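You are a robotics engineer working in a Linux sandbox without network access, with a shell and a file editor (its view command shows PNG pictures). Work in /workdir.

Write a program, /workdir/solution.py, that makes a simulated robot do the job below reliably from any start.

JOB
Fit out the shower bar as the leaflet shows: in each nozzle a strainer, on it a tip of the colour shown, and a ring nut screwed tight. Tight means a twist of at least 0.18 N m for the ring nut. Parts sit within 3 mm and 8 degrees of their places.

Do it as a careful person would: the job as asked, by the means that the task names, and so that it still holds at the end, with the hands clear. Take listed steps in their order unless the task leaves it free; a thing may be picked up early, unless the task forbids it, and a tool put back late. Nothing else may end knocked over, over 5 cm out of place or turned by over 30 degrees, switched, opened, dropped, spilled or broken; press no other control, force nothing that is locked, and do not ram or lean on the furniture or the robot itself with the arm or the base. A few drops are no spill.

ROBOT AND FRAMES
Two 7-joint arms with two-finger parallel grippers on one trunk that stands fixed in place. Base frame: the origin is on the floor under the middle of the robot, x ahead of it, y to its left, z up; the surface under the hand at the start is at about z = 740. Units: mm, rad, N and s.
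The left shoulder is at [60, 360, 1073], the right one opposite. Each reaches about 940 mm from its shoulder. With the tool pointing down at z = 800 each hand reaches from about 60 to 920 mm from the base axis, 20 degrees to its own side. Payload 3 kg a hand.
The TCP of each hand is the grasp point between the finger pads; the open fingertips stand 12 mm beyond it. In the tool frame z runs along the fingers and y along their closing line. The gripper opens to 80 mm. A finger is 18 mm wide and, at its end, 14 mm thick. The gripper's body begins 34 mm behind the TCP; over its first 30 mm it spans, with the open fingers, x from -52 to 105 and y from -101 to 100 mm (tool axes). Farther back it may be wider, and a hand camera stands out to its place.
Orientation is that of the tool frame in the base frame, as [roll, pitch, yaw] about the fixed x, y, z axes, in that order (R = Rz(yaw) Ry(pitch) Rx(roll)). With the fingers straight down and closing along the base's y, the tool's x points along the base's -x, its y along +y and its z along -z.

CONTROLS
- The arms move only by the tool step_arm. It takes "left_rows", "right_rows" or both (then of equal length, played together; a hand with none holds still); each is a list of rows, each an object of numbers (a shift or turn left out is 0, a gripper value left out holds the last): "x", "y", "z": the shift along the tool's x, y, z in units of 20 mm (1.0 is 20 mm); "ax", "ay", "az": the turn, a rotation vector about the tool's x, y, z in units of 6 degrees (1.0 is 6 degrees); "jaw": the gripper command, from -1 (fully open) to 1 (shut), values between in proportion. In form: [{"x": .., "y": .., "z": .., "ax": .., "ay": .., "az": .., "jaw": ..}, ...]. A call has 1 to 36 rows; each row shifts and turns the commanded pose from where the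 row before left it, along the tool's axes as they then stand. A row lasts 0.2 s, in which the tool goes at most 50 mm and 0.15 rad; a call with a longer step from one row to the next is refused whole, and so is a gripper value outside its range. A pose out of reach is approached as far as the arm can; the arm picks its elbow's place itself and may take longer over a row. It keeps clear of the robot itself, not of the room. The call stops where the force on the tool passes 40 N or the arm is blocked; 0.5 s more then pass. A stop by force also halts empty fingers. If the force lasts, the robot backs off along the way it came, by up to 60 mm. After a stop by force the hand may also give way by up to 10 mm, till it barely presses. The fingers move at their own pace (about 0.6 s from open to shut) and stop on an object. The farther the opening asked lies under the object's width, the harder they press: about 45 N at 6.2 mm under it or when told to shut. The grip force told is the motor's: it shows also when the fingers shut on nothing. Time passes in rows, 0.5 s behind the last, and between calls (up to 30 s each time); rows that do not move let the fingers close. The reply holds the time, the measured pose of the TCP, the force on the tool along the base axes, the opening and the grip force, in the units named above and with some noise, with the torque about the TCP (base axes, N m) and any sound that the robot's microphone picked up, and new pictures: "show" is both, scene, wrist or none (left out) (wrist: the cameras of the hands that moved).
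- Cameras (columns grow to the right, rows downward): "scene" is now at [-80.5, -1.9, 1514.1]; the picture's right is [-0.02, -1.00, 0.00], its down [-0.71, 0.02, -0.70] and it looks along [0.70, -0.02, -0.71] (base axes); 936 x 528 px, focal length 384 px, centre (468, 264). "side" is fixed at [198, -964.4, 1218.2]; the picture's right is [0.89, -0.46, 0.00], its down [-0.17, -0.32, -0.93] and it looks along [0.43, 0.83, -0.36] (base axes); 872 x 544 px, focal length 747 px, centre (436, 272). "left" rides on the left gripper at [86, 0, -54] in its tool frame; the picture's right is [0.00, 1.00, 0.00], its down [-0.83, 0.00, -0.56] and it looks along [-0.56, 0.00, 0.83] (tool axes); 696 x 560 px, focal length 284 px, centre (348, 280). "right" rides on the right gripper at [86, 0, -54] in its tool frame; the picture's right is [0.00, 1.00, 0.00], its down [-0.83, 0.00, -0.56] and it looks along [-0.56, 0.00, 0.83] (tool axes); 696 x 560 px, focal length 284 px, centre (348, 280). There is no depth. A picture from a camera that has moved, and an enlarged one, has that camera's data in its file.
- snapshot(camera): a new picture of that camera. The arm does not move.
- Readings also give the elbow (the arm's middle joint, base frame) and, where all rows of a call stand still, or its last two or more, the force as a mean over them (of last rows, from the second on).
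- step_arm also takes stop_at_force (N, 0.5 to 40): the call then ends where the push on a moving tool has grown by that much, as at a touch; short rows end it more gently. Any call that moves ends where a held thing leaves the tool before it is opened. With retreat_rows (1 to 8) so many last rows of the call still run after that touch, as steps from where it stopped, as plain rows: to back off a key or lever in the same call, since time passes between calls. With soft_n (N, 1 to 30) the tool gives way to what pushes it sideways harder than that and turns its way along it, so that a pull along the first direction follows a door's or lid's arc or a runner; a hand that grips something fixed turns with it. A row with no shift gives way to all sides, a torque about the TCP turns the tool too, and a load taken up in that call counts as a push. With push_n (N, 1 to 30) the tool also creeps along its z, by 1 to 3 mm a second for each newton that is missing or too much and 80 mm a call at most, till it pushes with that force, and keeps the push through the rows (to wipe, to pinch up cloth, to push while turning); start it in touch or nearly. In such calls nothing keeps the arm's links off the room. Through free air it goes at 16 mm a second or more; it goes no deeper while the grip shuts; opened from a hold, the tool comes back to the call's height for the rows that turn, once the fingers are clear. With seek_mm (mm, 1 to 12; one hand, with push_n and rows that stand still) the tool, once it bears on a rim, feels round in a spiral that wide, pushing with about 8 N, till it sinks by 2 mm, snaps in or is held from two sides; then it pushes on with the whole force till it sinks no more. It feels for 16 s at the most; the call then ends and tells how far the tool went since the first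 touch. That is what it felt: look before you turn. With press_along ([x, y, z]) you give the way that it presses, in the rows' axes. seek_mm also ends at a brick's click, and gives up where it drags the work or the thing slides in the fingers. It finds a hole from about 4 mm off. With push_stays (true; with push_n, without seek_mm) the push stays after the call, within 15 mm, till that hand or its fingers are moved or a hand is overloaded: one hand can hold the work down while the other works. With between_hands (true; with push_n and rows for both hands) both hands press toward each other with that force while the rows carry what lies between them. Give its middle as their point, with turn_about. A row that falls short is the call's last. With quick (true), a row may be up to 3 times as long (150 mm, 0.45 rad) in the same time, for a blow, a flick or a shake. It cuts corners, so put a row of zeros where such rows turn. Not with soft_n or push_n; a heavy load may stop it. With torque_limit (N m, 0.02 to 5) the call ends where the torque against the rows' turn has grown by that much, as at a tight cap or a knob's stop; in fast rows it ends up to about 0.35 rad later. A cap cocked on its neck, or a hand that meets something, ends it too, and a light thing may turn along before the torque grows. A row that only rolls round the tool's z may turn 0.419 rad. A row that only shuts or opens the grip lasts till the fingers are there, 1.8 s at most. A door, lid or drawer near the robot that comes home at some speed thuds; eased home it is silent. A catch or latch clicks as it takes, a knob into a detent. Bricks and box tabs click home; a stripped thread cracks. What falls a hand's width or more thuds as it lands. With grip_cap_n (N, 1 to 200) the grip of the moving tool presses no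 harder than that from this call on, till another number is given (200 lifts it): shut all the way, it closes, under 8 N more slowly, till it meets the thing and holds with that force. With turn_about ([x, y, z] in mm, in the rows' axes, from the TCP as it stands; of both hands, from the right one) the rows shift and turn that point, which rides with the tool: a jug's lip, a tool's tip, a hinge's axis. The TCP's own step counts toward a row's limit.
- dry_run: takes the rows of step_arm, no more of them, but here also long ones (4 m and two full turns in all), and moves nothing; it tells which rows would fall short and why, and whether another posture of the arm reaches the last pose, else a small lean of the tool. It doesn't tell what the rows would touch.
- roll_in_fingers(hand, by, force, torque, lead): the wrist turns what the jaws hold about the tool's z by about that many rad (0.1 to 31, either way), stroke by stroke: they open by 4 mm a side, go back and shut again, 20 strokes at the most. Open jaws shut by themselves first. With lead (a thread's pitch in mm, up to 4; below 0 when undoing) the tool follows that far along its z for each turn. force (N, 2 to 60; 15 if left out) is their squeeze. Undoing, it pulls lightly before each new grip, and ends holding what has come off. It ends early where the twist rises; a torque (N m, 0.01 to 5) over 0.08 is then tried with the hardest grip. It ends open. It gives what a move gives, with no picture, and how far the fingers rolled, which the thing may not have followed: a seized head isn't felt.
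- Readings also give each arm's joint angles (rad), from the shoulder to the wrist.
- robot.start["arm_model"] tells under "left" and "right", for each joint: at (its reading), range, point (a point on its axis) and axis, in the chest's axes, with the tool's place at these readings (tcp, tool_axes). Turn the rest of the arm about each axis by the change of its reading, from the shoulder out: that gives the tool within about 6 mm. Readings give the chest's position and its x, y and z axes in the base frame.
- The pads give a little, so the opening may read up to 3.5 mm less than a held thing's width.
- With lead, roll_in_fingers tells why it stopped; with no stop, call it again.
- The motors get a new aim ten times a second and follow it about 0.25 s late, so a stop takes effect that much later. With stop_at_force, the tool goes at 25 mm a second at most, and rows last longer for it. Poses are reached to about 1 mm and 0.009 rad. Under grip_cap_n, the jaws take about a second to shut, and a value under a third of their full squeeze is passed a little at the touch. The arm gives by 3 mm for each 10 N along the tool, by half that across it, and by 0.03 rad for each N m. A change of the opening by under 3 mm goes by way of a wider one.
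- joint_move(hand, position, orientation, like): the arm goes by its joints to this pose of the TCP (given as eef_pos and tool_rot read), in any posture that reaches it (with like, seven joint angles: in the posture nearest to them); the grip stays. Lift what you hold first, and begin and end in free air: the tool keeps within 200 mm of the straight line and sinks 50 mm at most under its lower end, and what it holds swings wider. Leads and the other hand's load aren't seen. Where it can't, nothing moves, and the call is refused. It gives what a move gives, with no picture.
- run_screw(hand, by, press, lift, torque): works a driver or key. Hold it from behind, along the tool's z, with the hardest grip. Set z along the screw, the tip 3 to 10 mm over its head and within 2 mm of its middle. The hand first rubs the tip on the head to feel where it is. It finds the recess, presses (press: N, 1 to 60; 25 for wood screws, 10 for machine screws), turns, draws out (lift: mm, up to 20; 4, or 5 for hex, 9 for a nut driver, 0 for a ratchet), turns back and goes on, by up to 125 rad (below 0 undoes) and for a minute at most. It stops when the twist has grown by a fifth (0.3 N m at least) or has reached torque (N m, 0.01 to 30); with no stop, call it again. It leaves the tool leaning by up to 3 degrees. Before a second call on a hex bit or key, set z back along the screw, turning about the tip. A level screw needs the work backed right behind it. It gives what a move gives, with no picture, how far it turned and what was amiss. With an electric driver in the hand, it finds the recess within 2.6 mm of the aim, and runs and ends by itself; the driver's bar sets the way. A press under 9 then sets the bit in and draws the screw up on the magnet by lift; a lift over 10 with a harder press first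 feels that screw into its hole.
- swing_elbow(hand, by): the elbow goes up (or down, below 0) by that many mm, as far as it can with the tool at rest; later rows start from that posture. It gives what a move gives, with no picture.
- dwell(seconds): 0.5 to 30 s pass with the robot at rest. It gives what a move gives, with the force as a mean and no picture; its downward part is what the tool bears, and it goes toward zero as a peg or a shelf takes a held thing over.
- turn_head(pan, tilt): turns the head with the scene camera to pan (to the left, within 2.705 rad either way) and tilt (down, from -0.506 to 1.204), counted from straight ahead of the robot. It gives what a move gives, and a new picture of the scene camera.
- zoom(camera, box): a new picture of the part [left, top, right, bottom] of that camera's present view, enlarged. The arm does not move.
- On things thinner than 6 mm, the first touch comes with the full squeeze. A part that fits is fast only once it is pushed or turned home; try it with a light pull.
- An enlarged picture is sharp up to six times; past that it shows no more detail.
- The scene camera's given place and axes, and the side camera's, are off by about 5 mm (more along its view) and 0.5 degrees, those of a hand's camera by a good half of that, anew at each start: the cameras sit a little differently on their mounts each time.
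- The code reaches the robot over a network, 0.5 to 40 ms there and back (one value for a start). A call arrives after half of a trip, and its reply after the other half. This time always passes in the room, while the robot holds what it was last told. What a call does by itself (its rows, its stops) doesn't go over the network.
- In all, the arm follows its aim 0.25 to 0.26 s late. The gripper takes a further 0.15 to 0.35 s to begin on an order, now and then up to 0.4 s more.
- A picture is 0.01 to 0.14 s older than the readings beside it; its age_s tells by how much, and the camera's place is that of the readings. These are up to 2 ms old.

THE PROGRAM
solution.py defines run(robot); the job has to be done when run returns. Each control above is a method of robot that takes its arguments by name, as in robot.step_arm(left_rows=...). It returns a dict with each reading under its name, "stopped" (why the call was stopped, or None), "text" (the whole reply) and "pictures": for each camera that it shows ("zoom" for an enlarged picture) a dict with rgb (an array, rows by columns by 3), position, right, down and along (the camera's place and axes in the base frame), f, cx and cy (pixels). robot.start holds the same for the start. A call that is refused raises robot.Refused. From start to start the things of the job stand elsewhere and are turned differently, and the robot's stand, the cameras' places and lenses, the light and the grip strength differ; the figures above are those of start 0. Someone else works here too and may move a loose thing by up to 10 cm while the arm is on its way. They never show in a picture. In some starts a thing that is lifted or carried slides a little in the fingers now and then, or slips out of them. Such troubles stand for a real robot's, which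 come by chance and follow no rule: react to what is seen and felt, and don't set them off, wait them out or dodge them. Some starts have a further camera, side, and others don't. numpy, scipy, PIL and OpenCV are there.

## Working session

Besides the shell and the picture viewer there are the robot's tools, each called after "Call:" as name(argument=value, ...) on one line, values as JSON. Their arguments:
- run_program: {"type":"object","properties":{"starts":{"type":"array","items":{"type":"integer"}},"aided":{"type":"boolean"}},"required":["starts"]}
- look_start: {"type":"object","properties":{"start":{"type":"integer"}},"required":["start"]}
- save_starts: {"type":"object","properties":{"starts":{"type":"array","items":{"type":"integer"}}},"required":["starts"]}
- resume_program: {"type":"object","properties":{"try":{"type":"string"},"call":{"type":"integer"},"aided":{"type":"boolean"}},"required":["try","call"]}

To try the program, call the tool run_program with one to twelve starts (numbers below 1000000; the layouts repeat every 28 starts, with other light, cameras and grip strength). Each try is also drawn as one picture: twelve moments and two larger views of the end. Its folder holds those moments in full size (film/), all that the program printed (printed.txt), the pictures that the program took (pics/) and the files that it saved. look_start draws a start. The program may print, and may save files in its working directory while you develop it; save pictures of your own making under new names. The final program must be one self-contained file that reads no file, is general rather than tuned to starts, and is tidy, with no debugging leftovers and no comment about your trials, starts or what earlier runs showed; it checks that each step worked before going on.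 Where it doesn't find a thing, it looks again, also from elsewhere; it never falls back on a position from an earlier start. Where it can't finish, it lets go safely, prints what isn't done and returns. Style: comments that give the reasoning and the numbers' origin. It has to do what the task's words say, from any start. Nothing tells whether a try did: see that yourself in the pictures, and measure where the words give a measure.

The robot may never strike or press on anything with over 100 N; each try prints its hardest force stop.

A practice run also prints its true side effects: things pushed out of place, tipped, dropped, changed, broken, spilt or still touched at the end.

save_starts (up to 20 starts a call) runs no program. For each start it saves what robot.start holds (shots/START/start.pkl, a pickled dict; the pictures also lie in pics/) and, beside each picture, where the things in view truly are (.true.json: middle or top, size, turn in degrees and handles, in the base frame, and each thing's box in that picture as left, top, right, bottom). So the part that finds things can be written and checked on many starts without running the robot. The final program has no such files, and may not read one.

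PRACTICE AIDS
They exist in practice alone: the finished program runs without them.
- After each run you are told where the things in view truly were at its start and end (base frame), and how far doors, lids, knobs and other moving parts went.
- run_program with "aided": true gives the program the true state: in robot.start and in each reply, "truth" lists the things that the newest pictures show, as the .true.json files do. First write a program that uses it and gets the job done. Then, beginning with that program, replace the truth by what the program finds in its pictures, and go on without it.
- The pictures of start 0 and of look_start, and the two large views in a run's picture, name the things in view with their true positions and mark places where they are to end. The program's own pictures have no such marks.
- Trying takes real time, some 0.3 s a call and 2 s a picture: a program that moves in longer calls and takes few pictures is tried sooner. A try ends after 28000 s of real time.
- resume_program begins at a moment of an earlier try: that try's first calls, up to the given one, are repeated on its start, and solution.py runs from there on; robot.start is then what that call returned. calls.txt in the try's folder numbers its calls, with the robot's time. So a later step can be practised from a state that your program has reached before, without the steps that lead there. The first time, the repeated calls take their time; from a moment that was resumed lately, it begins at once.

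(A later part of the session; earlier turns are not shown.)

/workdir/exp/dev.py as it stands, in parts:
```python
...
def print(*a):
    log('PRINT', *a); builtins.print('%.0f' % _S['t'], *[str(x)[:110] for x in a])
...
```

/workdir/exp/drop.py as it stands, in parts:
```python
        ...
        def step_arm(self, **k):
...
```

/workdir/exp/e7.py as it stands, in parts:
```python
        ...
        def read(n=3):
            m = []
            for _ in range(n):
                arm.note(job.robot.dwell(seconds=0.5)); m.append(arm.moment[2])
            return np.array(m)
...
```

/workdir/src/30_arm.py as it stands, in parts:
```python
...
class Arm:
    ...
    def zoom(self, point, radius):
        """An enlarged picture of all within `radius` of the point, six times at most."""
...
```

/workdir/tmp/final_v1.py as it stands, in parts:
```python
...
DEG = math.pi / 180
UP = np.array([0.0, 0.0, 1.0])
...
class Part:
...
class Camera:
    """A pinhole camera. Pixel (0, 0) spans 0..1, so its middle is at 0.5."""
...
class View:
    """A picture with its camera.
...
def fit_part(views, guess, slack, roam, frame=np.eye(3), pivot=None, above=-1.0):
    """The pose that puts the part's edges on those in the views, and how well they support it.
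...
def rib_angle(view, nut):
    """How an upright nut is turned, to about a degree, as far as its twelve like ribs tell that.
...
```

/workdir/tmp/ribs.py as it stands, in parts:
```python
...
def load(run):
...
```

Call:
run_program(starts=[308,309,311,313,314,316,318,320,323,325,326,328])

```text
start 308: the program ran to its end; ended at 1195 s after 849 calls; force stops 0; side effects: none; picture: runs/050_start308/film.png
truly, at the start (base frame, mm): nozzle strainer middle [534.0, 267.0, 758.0], turned 77.0 degrees; nozzle tip middle [669.0, -251.0, 751.0], turned 43.0 degrees; nozzle strainer middle [805.0, 192.0, 758.0], turned 105.0 degrees; nozzle tip middle [822.0, -215.0, 751.0], turned 76.0 degrees; nozzle strainer middle [721.0, 179.0, 758.0], turned 11.0 degrees; nozzle tip middle [561.0, -183.0, 751.0], turned 93.0 degrees; nozzle strainer middle [632.0, -23.0, 758.0], turned -17.0 degrees; nozzle tip middle [583.0, -389.0, 751.0], turned -26.0 degrees; nozzle strainer middle [555.0, -9.0, 758.0], turned -176.0 degrees; nozzle tip middle [612.0, -130.0, 751.0], turned 180.0 degrees; ring nut middle [745.0, -536.0, 753.0], turned 43.0 degrees; ring nut middle [505.0, -113.0, 753.0], turned -178.0 degrees; ring nut middle [694.0, -93.0, 753.0], turned 174.0 degrees; ring nut middle [750.0, -319.0, 753.0], turned 160.0 degrees; ring nut middle [662.0, -372.0, 753.0], turned -31.0 degrees; strainer holder middle [660.0, 165.0, 747.0], turned -90.0 degrees
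truly, at the end (base frame, mm): nozzle strainer middle [770.0, 70.0, 804.0], turned 74.0 degrees; nozzle tip middle [770.0, -209.0, 828.0], turned 20.0 degrees; nozzle strainer middle [770.0, 1.0, 804.0], turned 87.0 degrees; nozzle tip middle [770.0, 1.0, 828.0], turned 73.0 degrees; nozzle strainer middle [771.0, -70.0, 804.0], turned -9.0 degrees; nozzle tip middle [771.0, -70.0, 828.0], turned 90.0 degrees; nozzle strainer middle [770.0, -209.0, 804.0], turned -36.0 degrees; nozzle tip middle [770.0, -140.0, 828.0], turned -14.0 degrees; nozzle strainer middle [770.0, -140.0, 804.0], turned 168.0 degrees; nozzle tip middle [770.0, 70.0, 828.0], turned -154.0 degrees; ring nut middle [770.0, -210.0, 812.0], turned 52.0 degrees; ring nut middle [770.0, 0.0, 812.0], turned 177.0 degrees; ring nut middle [770.0, 70.0, 812.0], turned 140.0 degrees; ring nut middle [770.0, -70.0, 812.0], turned 114.0 degrees; ring nut middle [770.0, -140.0, 812.0], turned -20.0 degrees; strainer holder middle [660.0, 165.0, 747.0], turned -90.0 degrees
the ring nut does not come up
stopped in row 9 (right hand): the held thing left the tool; the commanded pose is now the measured one
the ring nut does not come up
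The shower bar is fitted out.

start 309: the program ran to its end; ended at 1063 s after 769 calls; force stops 0; side effects: none; picture: runs/050_start309/film.png
truly, at the start (base frame, mm): nozzle strainer middle [718.0, 113.0, 758.0], turned -118.0 degrees; nozzle tip middle [628.0, -276.0, 751.0], turned -133.0 degrees; nozzle strainer middle [607.0, -137.0, 758.0], turned 107.0 degrees; nozzle tip middle [559.0, -74.0, 751.0], turned -8.0 degrees; nozzle strainer middle [646.0, -70.0, 758.0], turned -49.0 degrees; nozzle tip middle [681.0, -159.0, 751.0], turned 88.0 degrees; nozzle strainer middle [787.0, 128.0, 758.0], turned 68.0 degrees; nozzle tip middle [645.0, -576.0, 751.0], turned -178.0 degrees; nozzle strainer middle [706.0, -25.0, 758.0], turned 113.0 degrees; nozzle tip middle [716.0, -393.0, 751.0], turned 121.0 degrees; ring nut middle [601.0, -476.0, 753.0], turned 9.0 degrees; ring nut middle [692.0, -258.0, 753.0], turned 96.0 degrees; ring nut middle [664.0, -470.0, 753.0], turned 56.0 degrees; ring nut middle [507.0, -376.0, 753.0], turned 30.0 degrees; ring nut middle [801.0, -388.0, 753.0], turned 165.0 degrees; strainer holder middle [660.0, 115.0, 747.0], turned -90.0 degrees
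truly, at the end (base frame, mm): nozzle strainer middle [770.0, -49.0, 804.0], turned -136.0 degrees; nozzle tip middle [771.0, 20.0, 828.0], turned -123.0 degrees; nozzle strainer middle [770.0, -260.0, 804.0], turned 106.0 degrees; nozzle tip middle [770.0, -50.0, 828.0], turned -12.0 degrees; nozzle strainer middle [769.0, -190.0, 804.0], turned -50.0 degrees; nozzle tip middle [770.0, -119.0, 828.0], turned 82.0 degrees; nozzle strainer middle [771.0, 20.0, 804.0], turned 97.0 degrees; nozzle tip middle [769.0, -190.0, 828.0], turned -153.0 degrees; nozzle strainer middle [770.0, -119.0, 804.0], turned 128.0 degrees; nozzle tip middle [770.0, -259.0, 828.0], turned 134.0 degrees; ring nut middle [770.0, -260.0, 812.0], turned 20.0 degrees; ring nut middle [770.0, 20.0, 812.0], turned 91.0 degrees; ring nut middle [770.0, -190.0, 812.0], turned 66.0 degrees; ring nut middle [770.0, -50.0, 812.0], turned 37.0 degrees; ring nut middle [770.0, -120.0, 812.0], turned 173.0 degrees; strainer holder middle [660.0, 115.0, 747.0], turned -90.0 degrees
The shower bar is fitted out.

start 311: the program ran to its end; ended at 1197 s after 833 calls; force stops 0; side effects: none; picture: runs/050_start311/film.png
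truly, at the start (base frame, mm): nozzle strainer middle [643.0, 95.0, 758.0], turned 105.0 degrees; nozzle tip middle [702.0, 190.0, 751.0], turned 148.0 degrees; nozzle strainer middle [738.0, 246.0, 758.0], turned 130.0 degrees; nozzle tip middle [723.0, 75.0, 751.0], turned 121.0 degrees; nozzle strainer middle [526.0, 231.0, 758.0], turned 61.0 degrees; nozzle tip middle [537.0, -206.0, 751.0], turned -153.0 degrees; nozzle strainer middle [512.0, 128.0, 758.0], turned -159.0 degrees; nozzle tip middle [626.0, 154.0, 751.0], turned 143.0 degrees; nozzle strainer middle [741.0, 584.0, 758.0], turned 65.0 degrees; nozzle tip middle [588.0, 244.0, 751.0], turned 5.0 degrees; ring nut middle [643.0, -10.0, 753.0], turned 24.0 degrees; ring nut middle [662.0, -120.0, 753.0], turned 159.0 degrees; ring nut middle [773.0, -280.0, 753.0], turned 28.0 degrees; ring nut middle [838.0, -134.0, 753.0], turned 71.0 degrees; ring nut middle [514.0, -68.0, 753.0], turned 145.0 degrees; strainer holder middle [660.0, 365.0, 747.0], turned -90.0 degrees
truly, at the end (base frame, mm): nozzle strainer middle [770.0, 61.0, 804.0], turned 104.0 degrees; nozzle tip middle [770.0, -10.0, 828.0], turned 92.0 degrees; nozzle strainer middle [770.0, -10.0, 804.0], turned 111.0 degrees; nozzle tip middle [770.0, 61.0, 828.0], turned 118.0 degrees; nozzle strainer middle [769.0, 200.0, 804.0], turned 56.0 degrees; nozzle tip middle [770.0, 130.0, 828.0], turned 143.0 degrees; nozzle strainer middle [770.0, 130.0, 804.0], turned -147.0 degrees; nozzle tip middle [769.0, 200.0, 828.0], turned 139.0 degrees; nozzle strainer middle [770.0, 270.0, 804.0], turned 47.0 degrees; nozzle tip middle [770.0, 270.0, 828.0], turned 16.0 degrees; ring nut middle [770.0, 270.0, 812.0], turned 34.0 degrees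; ring nut middle [770.0, 130.0, 812.0], turned 154.0 degrees; ring nut middle [770.0, -10.0, 812.0], turned 40.0 degrees; ring nut middle [770.0, 60.0, 812.0], turned 84.0 degrees; ring nut middle [770.0, 200.0, 812.0], turned -144.0 degrees; strainer holder middle [660.0, 365.0, 747.0], turned -90.0 degrees
The shower bar is fitted out.

start 313: the program ran to its end; ended at 1068 s after 731 calls; force stops 0; side effects: none; picture: runs/050_start313/film.png
truly, at the start (base frame, mm): nozzle strainer middle [723.0, -28.0, 758.0], turned 76.0 degrees; nozzle tip middle [697.0, -136.0, 751.0], turned -174.0 degrees; nozzle strainer middle [581.0, -24.0, 758.0], turned 135.0 degrees; nozzle tip middle [559.0, -170.0, 751.0], turned 58.0 degrees; nozzle strainer middle [735.0, 254.0, 758.0], turned 115.0 degrees; nozzle tip middle [760.0, -490.0, 751.0], turned -106.0 degrees; nozzle strainer middle [647.0, -116.0, 758.0], turned -37.0 degrees; nozzle tip middle [648.0, -59.0, 751.0], turned -14.0 degrees; nozzle strainer middle [856.0, 198.0, 758.0], turned -127.0 degrees; nozzle tip middle [819.0, -423.0, 751.0], turned 47.0 degrees; ring nut middle [824.0, -112.0, 753.0], turned -103.0 degrees; ring nut middle [673.0, -347.0, 753.0], turned 73.0 degrees; ring nut middle [559.0, -259.0, 753.0], turned 128.0 degrees; ring nut middle [684.0, -198.0, 753.0], turned -12.0 degrees; ring nut middle [825.0, -341.0, 753.0], turned 7.0 degrees; strainer holder middle [660.0, 115.0, 747.0], turned -90.0 degrees
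truly, at the end (base frame, mm): nozzle strainer middle [771.0, -190.0, 804.0], turned 90.0 degrees; nozzle tip middle [771.0, 21.0, 828.0], turned -178.0 degrees; nozzle strainer middle [770.0, -120.0, 804.0], turned 119.0 degrees; nozzle tip middle [771.0, -190.0, 828.0], turned 55.0 degrees; nozzle strainer middle [770.0, 21.0, 804.0], turned 98.0 degrees; nozzle tip middle [770.0, -120.0, 828.0], turned -78.0 degrees; nozzle strainer middle [770.0, -260.0, 804.0], turned -55.0 degrees; nozzle tip middle [770.0, -51.0, 828.0], turned -15.0 degrees; nozzle strainer middle [770.0, -50.0, 804.0], turned -145.0 degrees; nozzle tip middle [770.0, -260.0, 828.0], turned 33.0 degrees; ring nut middle [770.0, 20.0, 812.0], turned -124.0 degrees; ring nut middle [770.0, -260.0, 812.0], turned 67.0 degrees; ring nut middle [770.0, -120.0, 812.0], turned 125.0 degrees; ring nut middle [770.0, -50.0, 812.0], turned -16.0 degrees; ring nut middle [770.0, -190.0, 812.0], turned -13.0 degrees; strainer holder middle [660.0, 115.0, 747.0], turned -90.0 degrees
The shower bar is fitted out.

start 314: the program ran to its end; ended at 1061 s after 737 calls; force stops 0; side effects: none; picture: runs/050_start314/film.png
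truly, at the start (base frame, mm): nozzle strainer middle [712.0, 164.0, 758.0], turned 169.0 degrees; nozzle tip middle [768.0, -296.0, 751.0], turned 76.0 degrees; nozzle strainer middle [707.0, -95.0, 758.0], turned 128.0 degrees; nozzle tip middle [475.0, 32.0, 751.0], turned 22.0 degrees; nozzle strainer middle [566.0, 91.0, 758.0], turned -168.0 degrees; nozzle tip middle [689.0, -139.0, 751.0], turned 102.0 degrees; nozzle strainer middle [660.0, -47.0, 758.0], turned 53.0 degrees; nozzle tip middle [592.0, -41.0, 751.0], turned -91.0 degrees; nozzle strainer middle [801.0, 209.0, 758.0], turned -97.0 degrees; nozzle tip middle [822.0, -113.0, 751.0], turned 24.0 degrees; ring nut middle [611.0, -440.0, 753.0], turned -24.0 degrees; ring nut middle [687.0, -191.0, 753.0], turned 162.0 degrees; ring nut middle [741.0, -396.0, 753.0], turned -4.0 degrees; ring nut middle [462.0, -101.0, 753.0], turned -173.0 degrees; ring nut middle [587.0, -286.0, 753.0], turned -152.0 degrees; strainer holder middle [660.0, 215.0, 747.0], turned -90.0 degrees
truly, at the end (base frame, mm): nozzle strainer middle [769.0, 50.0, 804.0], turned 149.0 degrees; nozzle tip middle [771.0, -159.0, 828.0], turned 43.0 degrees; nozzle strainer middle [771.0, -159.0, 804.0], turned 128.0 degrees; nozzle tip middle [770.0, 50.0, 828.0], turned 34.0 degrees; nozzle strainer middle [770.0, -19.0, 804.0], turned 176.0 degrees; nozzle tip middle [770.0, -19.0, 828.0], turned 113.0 degrees; nozzle strainer middle [770.0, -90.0, 804.0], turned 34.0 degrees; nozzle tip middle [770.0, -90.0, 828.0], turned -111.0 degrees; nozzle tip middle [770.0, 120.0, 828.0], turned 32.0 degrees; ring nut middle [770.0, -160.0, 812.0], turned -13.0 degrees; ring nut middle [770.0, 50.0, 812.0], turned 156.0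 degrees; ring nut middle [770.0, -90.0, 812.0], turned 6.0 degrees; ring nut middle [770.0, 120.0, 812.0], turned -165.0 degrees; ring nut middle [770.0, -20.0, 812.0], turned -157.0 degrees; strainer holder middle [660.0, 215.0, 747.0], turned -90.0 degrees
The shower bar is fitted out.

start 316: the program ran to its end; ended at 1832 s after 1377 calls; force stops 0; side effects: none; picture: runs/050_start316/film.png
truly, at the start (base frame, mm): nozzle strainer middle [541.0, 193.0, 758.0], turned -113.0 degrees; nozzle tip middle [572.0, -48.0, 751.0], turned 69.0 degrees; nozzle strainer middle [677.0, 8.0, 758.0], turned -120.0 degrees; nozzle tip middle [614.0, -113.0, 751.0], turned -149.0 degrees; nozzle strainer middle [803.0, 258.0, 758.0], turned 166.0 degrees; nozzle tip middle [528.0, 124.0, 751.0], turned -64.0 degrees; nozzle strainer middle [726.0, 55.0, 758.0], turned -37.0 degrees; nozzle tip middle [817.0, -331.0, 751.0], turned -133.0 degrees; nozzle strainer middle [711.0, 382.0, 758.0], turned 72.0 degrees; nozzle tip middle [598.0, 271.0, 751.0], turned 176.0 degrees; ring nut middle [753.0, -349.0, 753.0], turned -35.0 degrees; ring nut middle [472.0, -169.0, 753.0], turned 72.0 degrees; ring nut middle [765.0, -249.0, 753.0], turned -126.0 degrees; ring nut middle [690.0, -104.0, 753.0], turned 70.0 degrees; ring nut middle [815.0, -52.0, 753.0], turned 146.0 degrees; strainer holder middle [660.0, 265.0, 747.0], turned -90.0 degrees
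truly, at the end (base frame, mm): nozzle strainer middle [770.0, 30.0, 804.0], turned -130.0 degrees; nozzle tip middle [770.0, -109.0, 828.0], turned 50.0 degrees; nozzle strainer middle [770.0, -109.0, 804.0], turned -137.0 degrees; nozzle tip middle [770.0, 101.0, 828.0], turned -131.0 degrees; nozzle tip middle [770.0, 30.0, 828.0], turned -69.0 degrees; nozzle strainer middle [770.0, -39.0, 804.0], turned -16.0 degrees; nozzle tip middle [770.0, -39.0, 828.0], turned -75.0 degrees; nozzle strainer middle [770.0, 170.0, 804.0], turned 53.0 degrees; nozzle tip middle [770.0, 170.0, 828.0], turned 171.0 degrees; ring nut middle [770.0, -110.0, 812.0], turned -39.0 degrees; ring nut middle [770.0, 30.0, 812.0], turned 67.0 degrees; ring nut middle [770.0, -40.0, 812.0], turned -156.0 degrees; ring nut middle [770.0, 100.0, 812.0], turned 46.0 degrees; ring nut middle [770.0, 170.0, 812.0], turned 156.0 degrees; strainer holder middle [660.0, 265.0, 747.0], turned -90.0 degrees
Not done (nozzles from the right): nut 2 is not tight

start 318: the program ran to its end; ended at 1360 s after 906 calls; force stops 0; side effects: none; picture: runs/050_start318/film.png
truly, at the start (base frame, mm): nozzle strainer middle [586.0, 239.0, 758.0], turned 90.0 degrees; nozzle tip middle [572.0, -32.0, 751.0], turned 37.0 degrees; nozzle strainer middle [730.0, 260.0, 758.0], turned 48.0 degrees; nozzle tip middle [731.0, 74.0, 751.0], turned -169.0 degrees; nozzle strainer middle [584.0, 91.0, 758.0], turned -132.0 degrees; nozzle tip middle [704.0, -38.0, 751.0], turned -130.0 degrees; nozzle strainer middle [605.0, 357.0, 758.0], turned 152.0 degrees; nozzle tip middle [863.0, 2.0, 751.0], turned 137.0 degrees; nozzle strainer middle [819.0, 34.0, 758.0], turned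 92.0 degrees; nozzle tip middle [593.0, 48.0, 751.0], turned 67.0 degrees; ring nut middle [626.0, -219.0, 753.0], turned 102.0 degrees; ring nut middle [639.0, -154.0, 753.0], turned -164.0 degrees; ring nut middle [745.0, -417.0, 753.0], turned -126.0 degrees; ring nut middle [532.0, -166.0, 753.0], turned -178.0 degrees; ring nut middle [726.0, -92.0, 753.0], turned 22.0 degrees; strainer holder middle [660.0, 265.0, 747.0], turned -90.0 degrees
truly, at the end (base frame, mm): nozzle strainer middle [770.0, 31.0, 804.0], turned 71.0 degrees; nozzle tip middle [769.0, -110.0, 828.0], turned 15.0 degrees; nozzle strainer middle [770.0, 100.0, 804.0], turned 45.0 degrees; nozzle tip middle [771.0, 100.0, 828.0], turned 7.0 degrees; nozzle strainer middle [771.0, -40.0, 804.0], turned -167.0 degrees; nozzle tip middle [770.0, 31.0, 828.0], turned -111.0 degrees; nozzle strainer middle [770.0, 170.0, 804.0], turned 143.0 degrees; nozzle tip middle [771.0, -40.0, 828.0], turned 98.0 degrees; nozzle strainer middle [770.0, -110.0, 804.0], turned 77.0 degrees; nozzle tip middle [770.0, 170.0, 828.0], turned 75.0 degrees; ring nut middle [770.0, -40.0, 812.0], turned 97.0 degrees; ring nut middle [770.0, 30.0, 812.0], turned -171.0 degrees; ring nut middle [770.0, 100.0, 812.0], turned -152.0 degrees; ring nut middle [770.0, -110.0, 812.0], turned -177.0 degrees; ring nut middle [770.0, 170.0, 812.0], turned 25.0 degrees; strainer holder middle [660.0, 265.0, 747.0], turned -90.0 degrees
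stopped in row 9 (left hand): the held thing left the tool; the commanded pose is now the measured one
stopped in row 9 (right hand): the held thing left the tool; the commanded pose is now the measured one
the ring nut does not come up
The shower bar is fitted out.

start 320: the program ran to its end; ended at 1429 s after 1014 calls; force stops 0; side effects: none; picture: runs/050_start320/film.png
truly, at the start (base frame, mm): nozzle strainer middle [785.0, 45.0, 758.0], turned -101.0 degrees; nozzle tip middle [662.0, 15.0, 751.0], turned 128.0 degrees; nozzle strainer middle [814.0, 151.0, 758.0], turned -62.0 degrees; nozzle tip middle [889.0, 94.0, 751.0], turned 86.0 degrees; nozzle strainer middle [725.0, -2.0, 758.0], turned -171.0 degrees; nozzle tip middle [610.0, -119.0, 751.0], turned 175.0 degrees; nozzle strainer middle [670.0, -141.0, 758.0], turned 120.0 degrees; nozzle tip middle [636.0, -53.0, 751.0], turned 48.0 degrees; nozzle strainer middle [631.0, -238.0, 758.0], turned 8.0 degrees; nozzle tip middle [754.0, -142.0, 751.0], turned 163.0 degrees; ring nut middle [896.0, -71.0, 753.0], turned 146.0 degrees; ring nut middle [676.0, -397.0, 753.0], turned 98.0 degrees; ring nut middle [834.0, -432.0, 753.0], turned -15.0 degrees; ring nut middle [742.0, -383.0, 753.0], turned 176.0 degrees; ring nut middle [708.0, -303.0, 753.0], turned 85.0 degrees; strainer holder middle [710.0, 165.0, 747.0], turned -90.0 degrees
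truly, at the end (base frame, mm): nozzle strainer middle [820.0, 0.0, 804.0], turned -132.0 degrees; nozzle tip middle [821.0, 70.0, 828.0], turned 139.0 degrees; nozzle strainer middle [821.0, 70.0, 804.0], turned 11.0 degrees; nozzle tip middle [820.0, 0.0, 828.0], turned 52.0 degrees; nozzle strainer middle [821.0, -70.0, 804.0], turned 169.0 degrees; nozzle tip middle [821.0, -70.0, 828.0], turned 151.0 degrees; nozzle strainer middle [820.0, -140.0, 804.0], turned 116.0 degrees; nozzle tip middle [820.0, -140.0, 828.0], turned 16.0 degrees; nozzle strainer middle [820.0, -210.0, 804.0], turned 4.0 degrees; nozzle tip middle [821.0, -210.0, 828.0], turned 169.0 degrees; ring nut middle [820.0, 70.0, 812.0], turned -116.0 degrees; ring nut middle [820.0, -140.0, 812.0], turned 108.0 degrees; ring nut middle [820.0, -210.0, 812.0], turned -35.0 degrees; ring nut middle [820.0, -70.0, 812.0], turned 174.0 degrees; ring nut middle [820.0, 0.0, 812.0], turned 124.0 degrees; strainer holder middle [710.0, 165.0, 747.0], turned -90.0 degrees
stopped in row 11 (right hand): the held thing left the tool; the commanded pose is now the measured one
The shower bar is fitted out.

start 323: the program ran to its end; ended at 1174 s after 821 calls; force stops 0; side effects: none; picture: runs/050_start323/film.png
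truly, at the start (base frame, mm): nozzle strainer middle [682.0, 63.0, 758.0], turned -92.0 degrees; nozzle tip middle [822.0, -55.0, 751.0], turned -62.0 degrees; nozzle strainer middle [750.0, 369.0, 758.0], turned -131.0 degrees; nozzle tip middle [703.0, -133.0, 751.0], turned 20.0 degrees; nozzle strainer middle [808.0, 254.0, 758.0], turned -166.0 degrees; nozzle tip middle [598.0, -9.0, 751.0], turned -95.0 degrees; nozzle strainer middle [823.0, 119.0, 758.0], turned 94.0 degrees; nozzle tip middle [650.0, -57.0, 751.0], turned -107.0 degrees; nozzle strainer middle [578.0, 222.0, 758.0], turned 177.0 degrees; nozzle tip middle [722.0, 169.0, 751.0], turned 95.0 degrees; ring nut middle [708.0, -36.0, 753.0], turned -116.0 degrees; ring nut middle [641.0, -169.0, 753.0], turned -135.0 degrees; ring nut middle [510.0, -87.0, 753.0], turned -21.0 degrees; ring nut middle [612.0, -331.0, 753.0], turned -149.0 degrees; ring nut middle [749.0, -223.0, 753.0], turned -86.0 degrees; strainer holder middle [660.0, 265.0, 747.0], turned -90.0 degrees
truly, at the end (base frame, mm): nozzle strainer middle [770.0, -110.0, 804.0], turned -128.0 degrees; nozzle tip middle [770.0, 171.0, 828.0], turned -56.0 degrees; nozzle strainer middle [770.0, 170.0, 804.0], turned -148.0 degrees; nozzle tip middle [770.0, -40.0, 828.0], turned 75.0 degrees; nozzle tip middle [770.0, 31.0, 828.0], turned -98.0 degrees; nozzle strainer middle [770.0, -40.0, 804.0], turned 60.0 degrees; nozzle tip middle [769.0, 100.0, 828.0], turned -96.0 degrees; nozzle strainer middle [770.0, 31.0, 804.0], turned 159.0 degrees; nozzle tip middle [770.0, -110.0, 828.0], turned 86.0 degrees; ring nut middle [770.0, 170.0, 812.0], turned -137.0 degrees; ring nut middle [770.0, 30.0, 812.0], turned -141.0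 degrees; ring nut middle [770.0, 100.0, 812.0], turned -26.0 degrees; ring nut middle [770.0, -110.0, 812.0], turned -156.0 degrees; ring nut middle [770.0, -40.0, 812.0], turned -109.0 degrees; strainer holder middle [660.0, 265.0, 747.0], turned -90.0 degrees
The shower bar is fitted out.

start 325: the program ran to its end; ended at 1246 s after 844 calls; force stops 0; side effects: none; picture: runs/050_start325/film.png
truly, at the start (base frame, mm): nozzle strainer middle [742.0, 156.0, 758.0], turned -82.0 degrees; nozzle tip middle [650.0, 95.0, 751.0], turned 135.0 degrees; nozzle strainer middle [790.0, 444.0, 758.0], turned 170.0 degrees; nozzle tip middle [701.0, -42.0, 751.0], turned -86.0 degrees; nozzle strainer middle [580.0, 175.0, 758.0], turned -144.0 degrees; nozzle tip middle [875.0, -370.0, 751.0], turned -27.0 degrees; nozzle strainer middle [502.0, 191.0, 758.0], turned -102.0 degrees; nozzle tip middle [712.0, -268.0, 751.0], turned 24.0 degrees; nozzle strainer middle [800.0, 73.0, 758.0], turned 39.0 degrees; nozzle tip middle [744.0, 49.0, 751.0], turned -141.0 degrees; ring nut middle [896.0, -185.0, 753.0], turned -163.0 degrees; ring nut middle [775.0, -272.0, 753.0], turned 7.0 degrees; ring nut middle [666.0, -106.0, 753.0], turned -149.0 degrees; ring nut middle [573.0, -158.0, 753.0], turned 80.0 degrees; ring nut middle [639.0, -19.0, 753.0], turned 88.0 degrees; strainer holder middle [660.0, 265.0, 747.0], turned -90.0 degrees
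truly, at the end (base frame, mm): nozzle strainer middle [770.0, -39.0, 804.0], turned -100.0 degrees; nozzle tip middle [770.0, 171.0, 828.0], turned 147.0 degrees; nozzle strainer middle [771.0, 171.0, 804.0], turned 154.0 degrees; nozzle tip middle [771.0, 100.0, 828.0], turned -91.0 degrees; nozzle strainer middle [770.0, 30.0, 804.0], turned -167.0 degrees; nozzle tip middle [770.0, 31.0, 828.0], turned 2.0 degrees; nozzle strainer middle [770.0, 100.0, 804.0], turned -99.0 degrees; nozzle tip middle [770.0, -39.0, 828.0], turned 34.0 degrees; nozzle tip middle [770.0, -110.0, 828.0], turned -161.0 degrees; ring nut middle [770.0, 170.0, 812.0], turned 174.0 degrees; ring nut middle [770.0, -110.0, 812.0], turned 1.0 degrees; ring nut middle [770.0, 30.0, 812.0], turned -167.0 degrees; ring nut middle [770.0, -40.0, 812.0], turned 77.0 degrees; ring nut middle [770.0, 100.0, 812.0], turned 85.0 degrees; strainer holder middle [660.0, 265.0, 747.0], turned -90.0 degrees
The shower bar is fitted out.

start 326: the program ran to its end; ended at 1290 s after 900 calls; force stops 0; side effects: none; picture: runs/050_start326/film.png
truly, at the start (base frame, mm): nozzle strainer middle [799.0, 214.0, 758.0], turned -140.0 degrees; nozzle tip middle [708.0, -212.0, 751.0], turned 85.0 degrees; nozzle strainer middle [573.0, -111.0, 758.0], turned -137.0 degrees; nozzle tip middle [485.0, -151.0, 751.0], turned -126.0 degrees; nozzle strainer middle [828.0, -16.0, 758.0], turned 173.0 degrees; nozzle tip middle [735.0, -12.0, 751.0], turned -22.0 degrees; nozzle strainer middle [719.0, 145.0, 758.0], turned 42.0 degrees; nozzle tip middle [642.0, -136.0, 751.0], turned 2.0 degrees; nozzle strainer middle [497.0, -81.0, 758.0], turned 96.0 degrees; nozzle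 tip middle [500.0, 218.0, 751.0], turned 15.0 degrees; ring nut middle [657.0, -391.0, 753.0], turned -33.0 degrees; ring nut middle [760.0, -380.0, 753.0], turned 62.0 degrees; ring nut middle [849.0, -279.0, 753.0], turned 30.0 degrees; ring nut middle [701.0, -296.0, 753.0], turned 114.0 degrees; ring nut middle [841.0, -139.0, 753.0], turned -57.0 degrees; strainer holder middle [660.0, 165.0, 747.0], turned -90.0 degrees
truly, at the end (base frame, mm): nozzle strainer middle [770.0, 70.0, 804.0], turned -146.0 degrees; nozzle tip middle [769.0, -210.0, 828.0], turned 94.0 degrees; nozzle strainer middle [770.0, -210.0, 804.0], turned -154.0 degrees; nozzle tip middle [770.0, -140.0, 828.0], turned -145.0 degrees; nozzle strainer middle [770.0, -70.0, 804.0], turned 139.0 degrees; nozzle tip middle [770.0, -70.0, 828.0], turned -58.0 degrees; nozzle strainer middle [770.0, 1.0, 804.0], turned 25.0 degrees; nozzle tip middle [770.0, 1.0, 828.0], turned 13.0 degrees; nozzle strainer middle [770.0, -140.0, 804.0], turned 81.0 degrees; nozzle tip middle [770.0, 70.0, 828.0], turned -3.0 degrees; ring nut middle [770.0, -210.0, 812.0], turned -37.0 degrees; ring nut middle [770.0, -140.0, 812.0], turned 72.0 degrees; ring nut middle [770.0, 0.0, 812.0], turned 41.0 degrees; ring nut middle [770.0, -70.0, 812.0], turned 108.0 degrees; ring nut middle [770.0, 70.0, 812.0], turned -82.0 degrees; strainer holder middle [660.0, 165.0, 747.0], turned -90.0 degrees
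The shower bar is fitted out.

start 328: the program ran to its end; ended at 1113 s after 717 calls; force stops 0; side effects: none; picture: runs/050_start328/film.png
truly, at the start (base frame, mm): nozzle strainer middle [515.0, 170.0, 758.0], turned -111.0 degrees; nozzle tip middle [827.0, 243.0, 751.0], turned -178.0 degrees; nozzle strainer middle [668.0, -36.0, 758.0], turned -170.0 degrees; nozzle tip middle [809.0, 93.0, 751.0], turned 24.0 degrees; nozzle strainer middle [644.0, 83.0, 758.0], turned 6.0 degrees; nozzle tip middle [588.0, -46.0, 751.0], turned 7.0 degrees; nozzle strainer middle [612.0, 152.0, 758.0], turned -176.0 degrees; nozzle tip middle [717.0, 144.0, 751.0], turned 24.0 degrees; nozzle strainer middle [576.0, 335.0, 758.0], turned -94.0 degrees; nozzle tip middle [860.0, -109.0, 751.0], turned -178.0 degrees; ring nut middle [766.0, -303.0, 753.0], turned -21.0 degrees; ring nut middle [683.0, 26.0, 753.0], turned 42.0 degrees; ring nut middle [669.0, -98.0, 753.0], turned -162.0 degrees; ring nut middle [541.0, -127.0, 753.0], turned -88.0 degrees; ring nut middle [864.0, -189.0, 753.0], turned 10.0 degrees; strainer holder middle [660.0, 265.0, 747.0], turned -90.0 degrees
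truly, at the end (base frame, mm): nozzle strainer middle [770.0, 101.0, 804.0], turned -109.0 degrees; nozzle tip middle [769.0, 170.0, 828.0], turned 164.0 degrees; nozzle strainer middle [770.0, -110.0, 804.0], turned 173.0 degrees; nozzle tip middle [771.0, -40.0, 828.0], turned 5.0 degrees; nozzle strainer middle [770.0, -40.0, 804.0], turned 5.0 degrees; nozzle tip middle [770.0, 29.0, 828.0], turned 18.0 degrees; nozzle strainer middle [770.0, 29.0, 804.0], turned 167.0 degrees; nozzle tip middle [770.0, 101.0, 828.0], turned -174.0 degrees; nozzle strainer middle [770.0, 170.0, 804.0], turned -109.0 degrees; nozzle tip middle [771.0, -110.0, 828.0], turned 135.0 degrees; ring nut middle [770.0, -110.0, 812.0], turned -27.0 degrees; ring nut middle [770.0, 170.0, 812.0], turned 4.0 degrees; ring nut middle [770.0, 100.0, 812.0], turned -166.0 degrees; ring nut middle [770.0, 30.0, 812.0], turned -95.0 degrees; ring nut middle [770.0, -40.0, 812.0], turned 4.0 degrees; strainer holder middle [660.0, 265.0, 747.0], turned -90.0 degrees
The shower bar is fitted out.
```

```bash
cd /workdir; ls runs/050_start316 | head -20; ls runs/050_start316/pics | wc -l; ls runs/050_start316/pics | tail -5; cat tools/calls.py | head -30; python3 - <<'EOF'
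import json,glob,numpy as np
fs=sorted(glob.glob('/workdir/runs/050_start316/pics/*.json'))
print(open(fs[-1]).read()[:600])
EOF
```

```text
calls.txt
film
film.png
pics
printed.txt
solution.py
506
959_zoom.png
993_zoom.json
993_zoom.png
995_zoom.json
995_zoom.png
import sys
L=[l.split() for l in open(sys.argv[1]+'/calls.txt')]
import glob,os
pics=sorted(os.path.basename(p)[:-4] for p in glob.glob(sys.argv[1]+'/pics/*.png') if not os.path.basename(p).startswith('000'))
pics.sort(key=lambda p:int(p.split('_')[0]))
lo,hi=(int(sys.argv[2]),int(sys.argv[3])) if len(sys.argv)>2 else (0,9999)
t0=0;out=[];k=0
for n,t,_,name in L:
    t=float(t)
    if name in('zoom','snapshot'):
        s='\n[%s %.0fs %s]'%(n,t,pics[k]); k+=1
    else: s='%.1f'%(t-t0) if name=='step_arm' else name+'%.1f'%(t-t0)
    t0=t
    if lo<=int(n)<=hi: out.append(s)
print(' '.join(out))
{"position": [855.9, -44.5, 874.2], "right": [-0.0446, -0.999, 0.0009], "down": [-0.8256, 0.0374, 0.5629], "along": [-0.5625, 0.0244, -0.8265], "f": 829.5, "cx": 359.7, "cy": -25.6, "age_s": 0.022}
```

View /workdir/runs/050_start316/film.png

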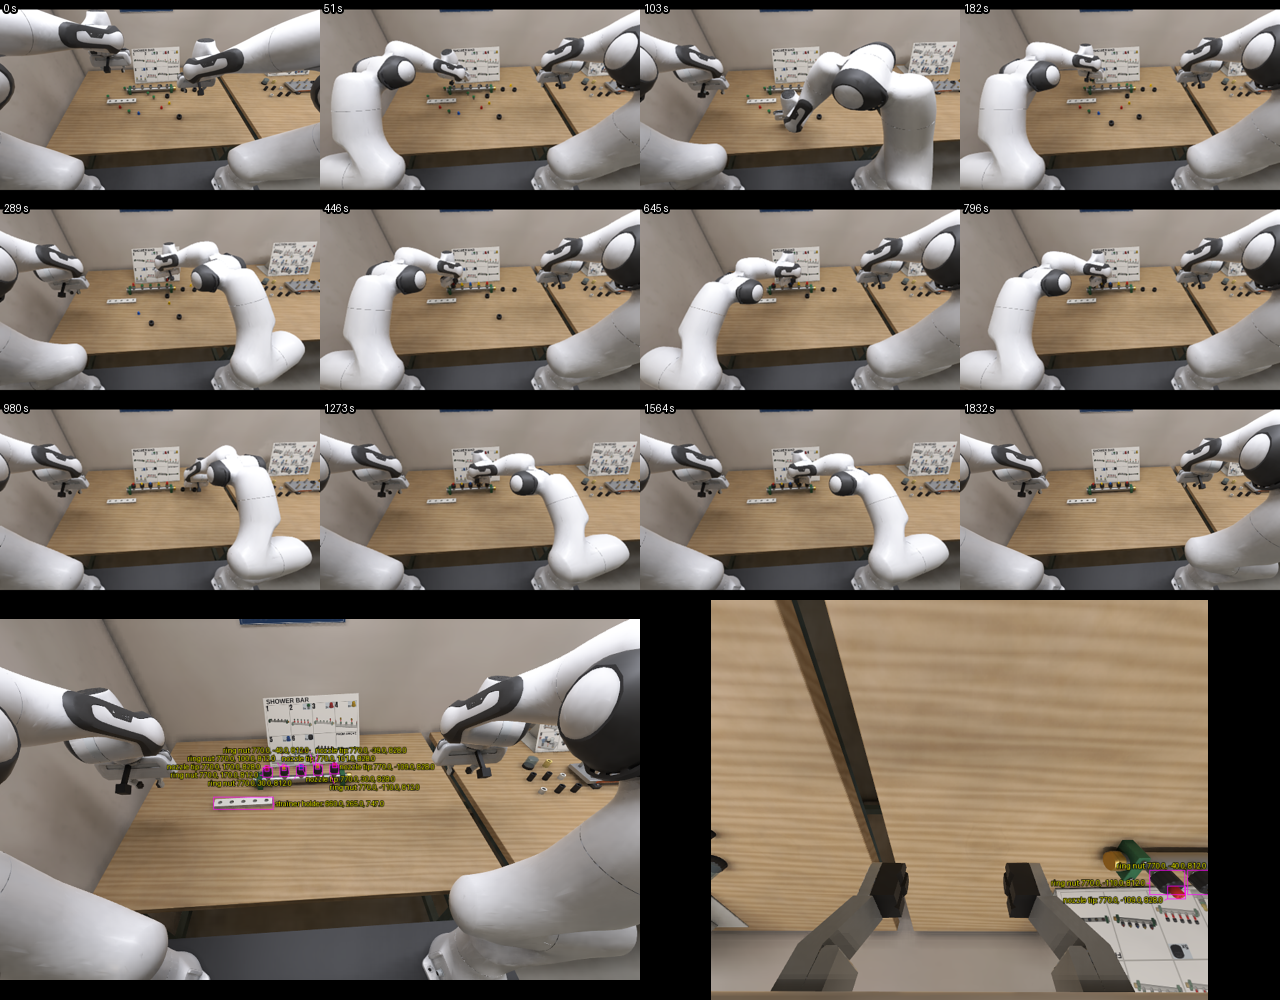

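```bash
cd /workdir && cat > tmp/r316.py <<'EOF'
import json,glob,sys
exec(open('/workdir/tmp/final_v1.py').read())
from PIL import Image
d='/workdir/runs/050_start316'
L=[l.split() for l in open(d+'/calls.txt')]
pics=sorted((p[:-4] for p in glob.glob(d+'/pics/*.png') if '/000' not in p), key=lambda p:int(p.split('/')[-1].split('_')[0]))
calls=[(int(n),float(t)) for n,t,_,name in L if name in('zoom','snapshot')]
last=0
for (n,t),p in zip(calls,pics):
    if t<1130 or 'zoom' not in p: continue
    j=json.load(open(p+'.json'))
    cam=Camera(np.array(j['position']),np.stack([j['right'],j['down'],j['along']],1),j['f'],np.array([j['cx'],j['cy']]))
    v=View(np.array(Image.open(p+'.png').convert('RGB')),cam,np.zeros(3))
    seen,s=fit_part([v],Part('black',np.array([770,-40,799.]),UP),(3,3,1,.03,.03,0),7)
    if t-last>20: print('\n',n,'%.0fs'%t,p.split('/')[-1],'camz %.0f'%cam.origin[2],'z%.1f s%.2f'%(seen.foot[2],s),end=': ')
    print('%.1f'%(rib_angle(v,seen)/DEG)+('^' if cam.origin[2]>895 else '')+('' if t-last<2 else '[+%.0f]'%(t-last)),end=' ')
    last=t
EOF
timeout 400 python3 tmp/r316.py; echo; python3 tools/calls.py runs/050_start316 780 1010 | tr '\n' ' ' | sed 's/_zoom//g' | cut -c1-3000
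```

```text
 817 1134s 876_zoom camz 942 z800.3 s0.11: 28.8^[+1134] 26.0^[+13] 22.2^[+8] 
 871 1232s 932_zoom camz 874 z800.9 s0.29: 1.5[+78] 29.8 27.0[+16] 27.8 4.5^[+16] 
 931 1312s 993_zoom camz 874 z800.7 s0.23: 0.0[+44] 25.2 17.2[+16] 25.0 23.2 22.2 29.8^[+11] 
 981 1372s 1044_zoom camz 874 z801.1 s0.31: 23.2[+28] 18.8 27.5 2.5[+16] 24.2 21.5 27.5 21.2[+15] 21.2 25.0[+3] 28.2^[+8] 
 1051 1455s 1115_zoom camz 874 z801.9 s0.38: 2.8[+31] 21.5[+2] 18.0 23.8 24.2[+13] 25.8 19.8 18.2 23.5[+3] 16.5[+12] 18.2 18.5 20.8[+2] 27.8^[+8] 
 1120 1532s 1185_zoom camz 874 z801.7 s0.33: 7.0[+26] 15.5 21.5 22.8[+5] 29.5[+12] 19.0 17.8 19.2 16.8[+14] 16.5 16.8 17.0 26.2^[+10] 
 1189 1611s 1255_zoom camz 874 z801.1 s0.30: 15.0[+27] 17.8 23.2 17.0[+14] 16.8 17.5 27.5[+17] 17.0 17.0 16.2 27.0^[+10] 
 1256 1690s 1323_zoom camz 874 z800.9 s0.27: 26.0[+28] 15.8 17.0 29.0[+14] 25.5 18.2 17.0 10.5[+15] 17.8 26.5^[+11] 
 1327 1772s 1395_zoom camz 873 z800.7 s0.26: 24.8[+33] 13.5[+3] 19.8[+16] 24.0 2.5[+15] 16.2 15.5 16.8 16.5 26.2^[+8] 
 [780 1083s 838] 1.4 1.2 1.1 1.2 1.1 1.2 1.1 1.2 1.1 1.2 1.1 1.2 1.1 1.2 1.1  [796 1100s 855] 2.6 1.3 3.4 3.4 2.0  [802 1113s 861] 3.7 3.3  [805 1120s 864_right] 1.7  [807 1122s 866] 1.3 0.8 0.7 2.2 0.7 1.7  [814 1129s 873] 1.5 3.0  [817 1134s 876] 1.6 7.8 1.1 0.9 1.4  [823 1146s 883] 3.6 3.3 0.8  [827 1154s 887] 2.8 0.7 1.4 7.5 1.2 3.3 3.4 2.9 0.8 1.3 7.6 1.1 3.5 3.3 3.0 0.7 0.8 0.7 0.8 0.7 1.4 5.1 1.2 0.7 0.8 1.6 1.2 1.1 1.2 1.1 1.2 1.1 1.2 1.1 1.2 1.1 1.1 1.2 1.1 1.2 1.2 1.1 1.2  [871 1232s 932] 1.5  [873 1234s 934] 1.4 1.1 1.2 1.1 1.2 1.2 1.1 1.1 1.2 1.1 1.2 1.1 1.2 1.2  [888 1250s 949] 1.6  [890 1252s 951] 1.4 1.2 2.3 1.3 3.4 3.5 2.7  [898 1268s 959] 2.7 2.3 1.7 1.9 1.5 1.7 2.2 1.7 1.6 1.7 0.7 0.8 1.5 0.8 1.5 0.7 1.7 1.1 1.2 1.1 1.2 1.1 1.2 1.1 1.2 1.1 1.2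 1.1 1.2 1.1 1.2 1.1  [931 1312s 993] 1.5  [933 1313s 995] 1.6 1.2 1.1 1.2 1.1 1.2 1.1 1.2 1.1 1.2 1.1 1.2 1.1  [947 1328s 1009] 1.6  [949 1330s 1011] 1.4  [951 1332s 1013] 1.8  [953 1334s 1015] 1.4 1.2 1.1 1.7 1.3 3.4 1.0  [961 1345s 1024] 2.9 2.4 0.7 1.2 2.3 1.2 1.5 0.8 2.3 1.8 1.1 1.8 0.7 1.4 0.8 1.1 0.8 1.6 1.2  [981 1372s 1044] 1.5  [983 1374s 1046] 1.6  [985 1375s 1048] 1.5 1.2 1.9 1.1 1.2 1.1 1.2 1.1 1.9 1.2 1.1 1.2  [998 1391s 1061] 1.7  [1000 1393s 1063] 1.5  [1002 1394s 1065] 1.6  [1004 1396s 1067] 1.5 1.1 1.2 1.1 1.2 1.1 
```

```bash
cd /workdir && python3 - <<'EOF'
import json,math,cv2,numpy as np
d='runs/050_start316/pics/'
for p in '866 873 876 883 887 932 959 1323 1395'.split():
    j=json.load(open(d+p+'_zoom.json')); print(p,j['position'],'yaw %.1f'%math.degrees(math.atan2(j['right'][1],j['right'][0])))
import glob
fs=sorted(glob.glob(d+'*_zoom.png'),key=lambda p:int(p.split('/')[-1].split('_')[0]))
sel=[f for f in fs if int(f.split('/')[-1].split('_')[0])>=1395][:9]
ims=[]
for f in sel[:2]+sel[4:]+[fs[-1]]:
    im=cv2.imread(f); im=np.clip((im/255.)**0.6*255*1.1,0,255).astype(np.uint8); im=cv2.resize(im,(464,373)); cv2.putText(im,f.split('/')[-1][:4],(5,25),0,.8,(255,255,255),2); ims.append(im)
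cv2.imwrite('tmp/m.png',np.vstack([np.hstack(ims[:4]),np.hstack(ims[4:8])]))
EOF
```

```text
866 [691.8, -291.8, 856.0] yaw 119.7
873 [690.9, -292.6, 814.8] yaw 119.7
876 [695.2, -82.1, 942.0] yaw 119.7
883 [693.7, -83.0, 916.0] yaw 119.7
887 [847.6, 1.5, 908.8] yaw -61.0
932 [684.9, -45.7, 873.5] yaw 93.4
959 [847.0, 1.4, 908.9] yaw -61.2
1323 [849.5, -6.2, 874.2] yaw -66.6
1395 [847.6, -4.8, 873.0] yaw -65.4
```

View /workdir/tmp/m.png

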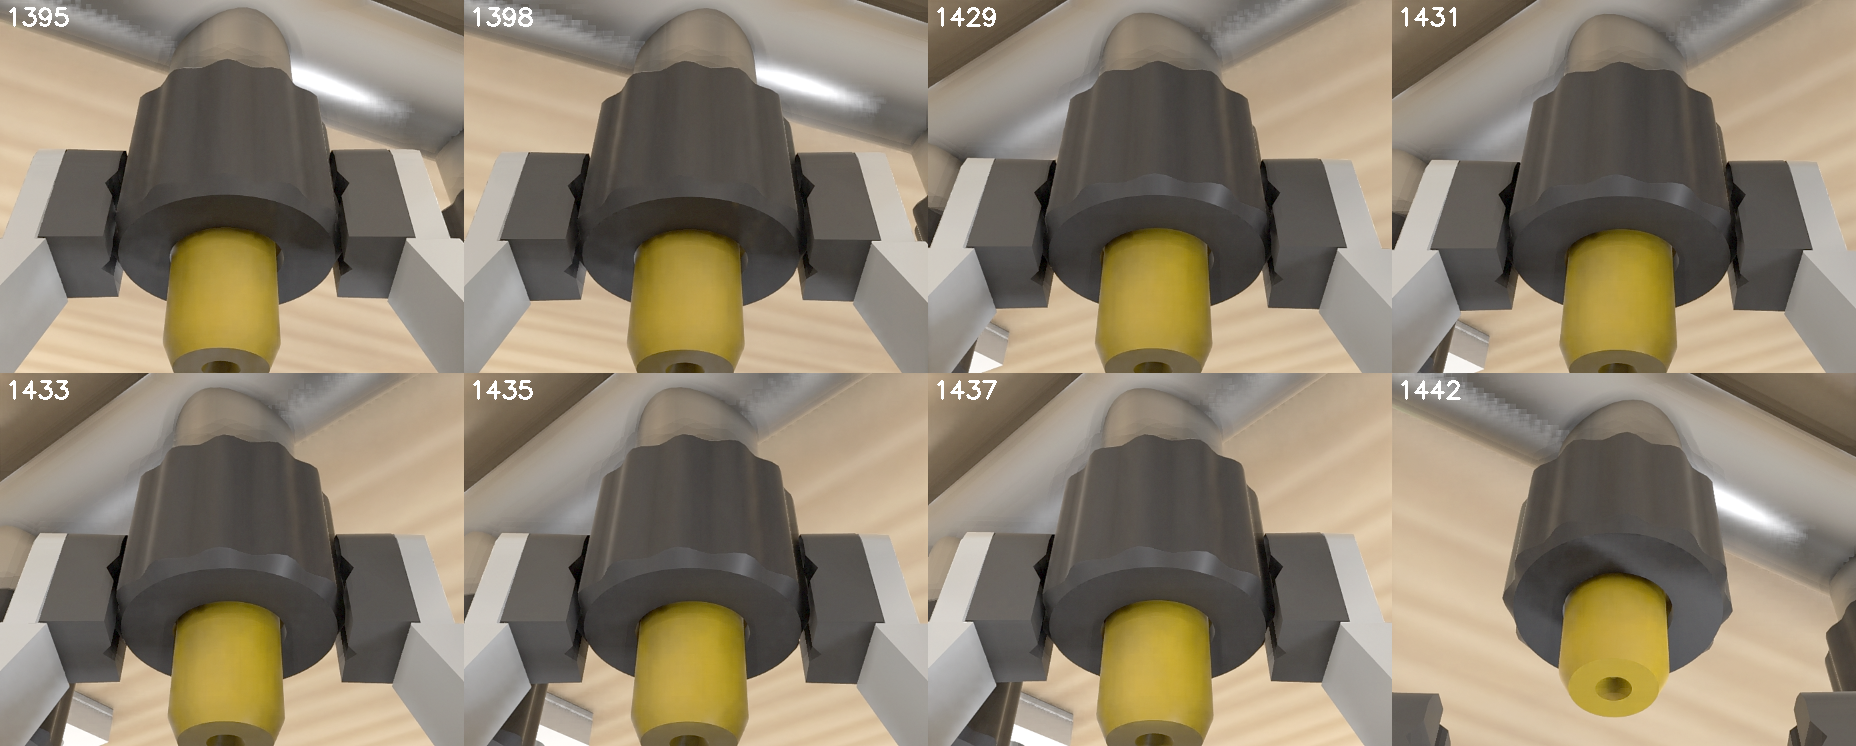

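```bash
cd /workdir && tail -6 runs/050_start316/calls.txt; sed -i 's/(3,3,1,.03,.03,0),7)/(3,3,.03,.003,.003,0),7)/; s/799\.\])/798.7])/' tmp/r316.py && (timeout 400 python3 tmp/r316.py > tmp/r316.out 2>&1 &) ; cat > solution.py <<'EOF'
import numpy as np
def run(robot):
    def go(rows, **k):
        return robot.step_arm(right_rows=rows, **k)
    def yaw():
        r = robot.zoom(camera='right', box=[230, 50, 470, 243])
        near = [x for x in r['truth'] if x['name'] == 'ring nut' and abs(x['centre'][1] + 40) < 15]
        return near[0]['yaw'] if near else None
    r = robot.start
    print('start', r['right_eef_pos'], r['right_gripper_width'])
    r = go([dict(z=0.25)] * 7 + [dict()], stop_at_force=8)
    r = go([dict(jaw=1)], grip_cap_n=35)
    print('grip35', r['right_eef_pos'], r['right_gripper_width'], r['right_grip_force'], yaw())
    r = go([dict(jaw=1)], grip_cap_n=200)
    print('grip200', r['right_gripper_width'], r['right_grip_force'])
    for sign, n in ((-1, 26), (1, 30)):
        out = []
        for i in range(n):
            r = go([dict(az=sign / 9)] * 3)
            out.append('%s:%.2f' % (yaw(), r['right_moment'][2]))
            if sign > 0 and r['right_moment'][2] > 0.8: break
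        print('back' if sign < 0 else 'on', *out[:15]); print('   ', *out[15:])
    go([dict(jaw=1 - 47 / 40)])
    go([dict(z=-0.5)] * 4)
EOF
```

```text
1372 1822.2 s step_arm
1373 1823.2 s step_arm
1374 1823.2 s zoom
1375 1826.9 s step_arm
1376 1830.2 s step_arm
1377 1831.8 s step_arm
```

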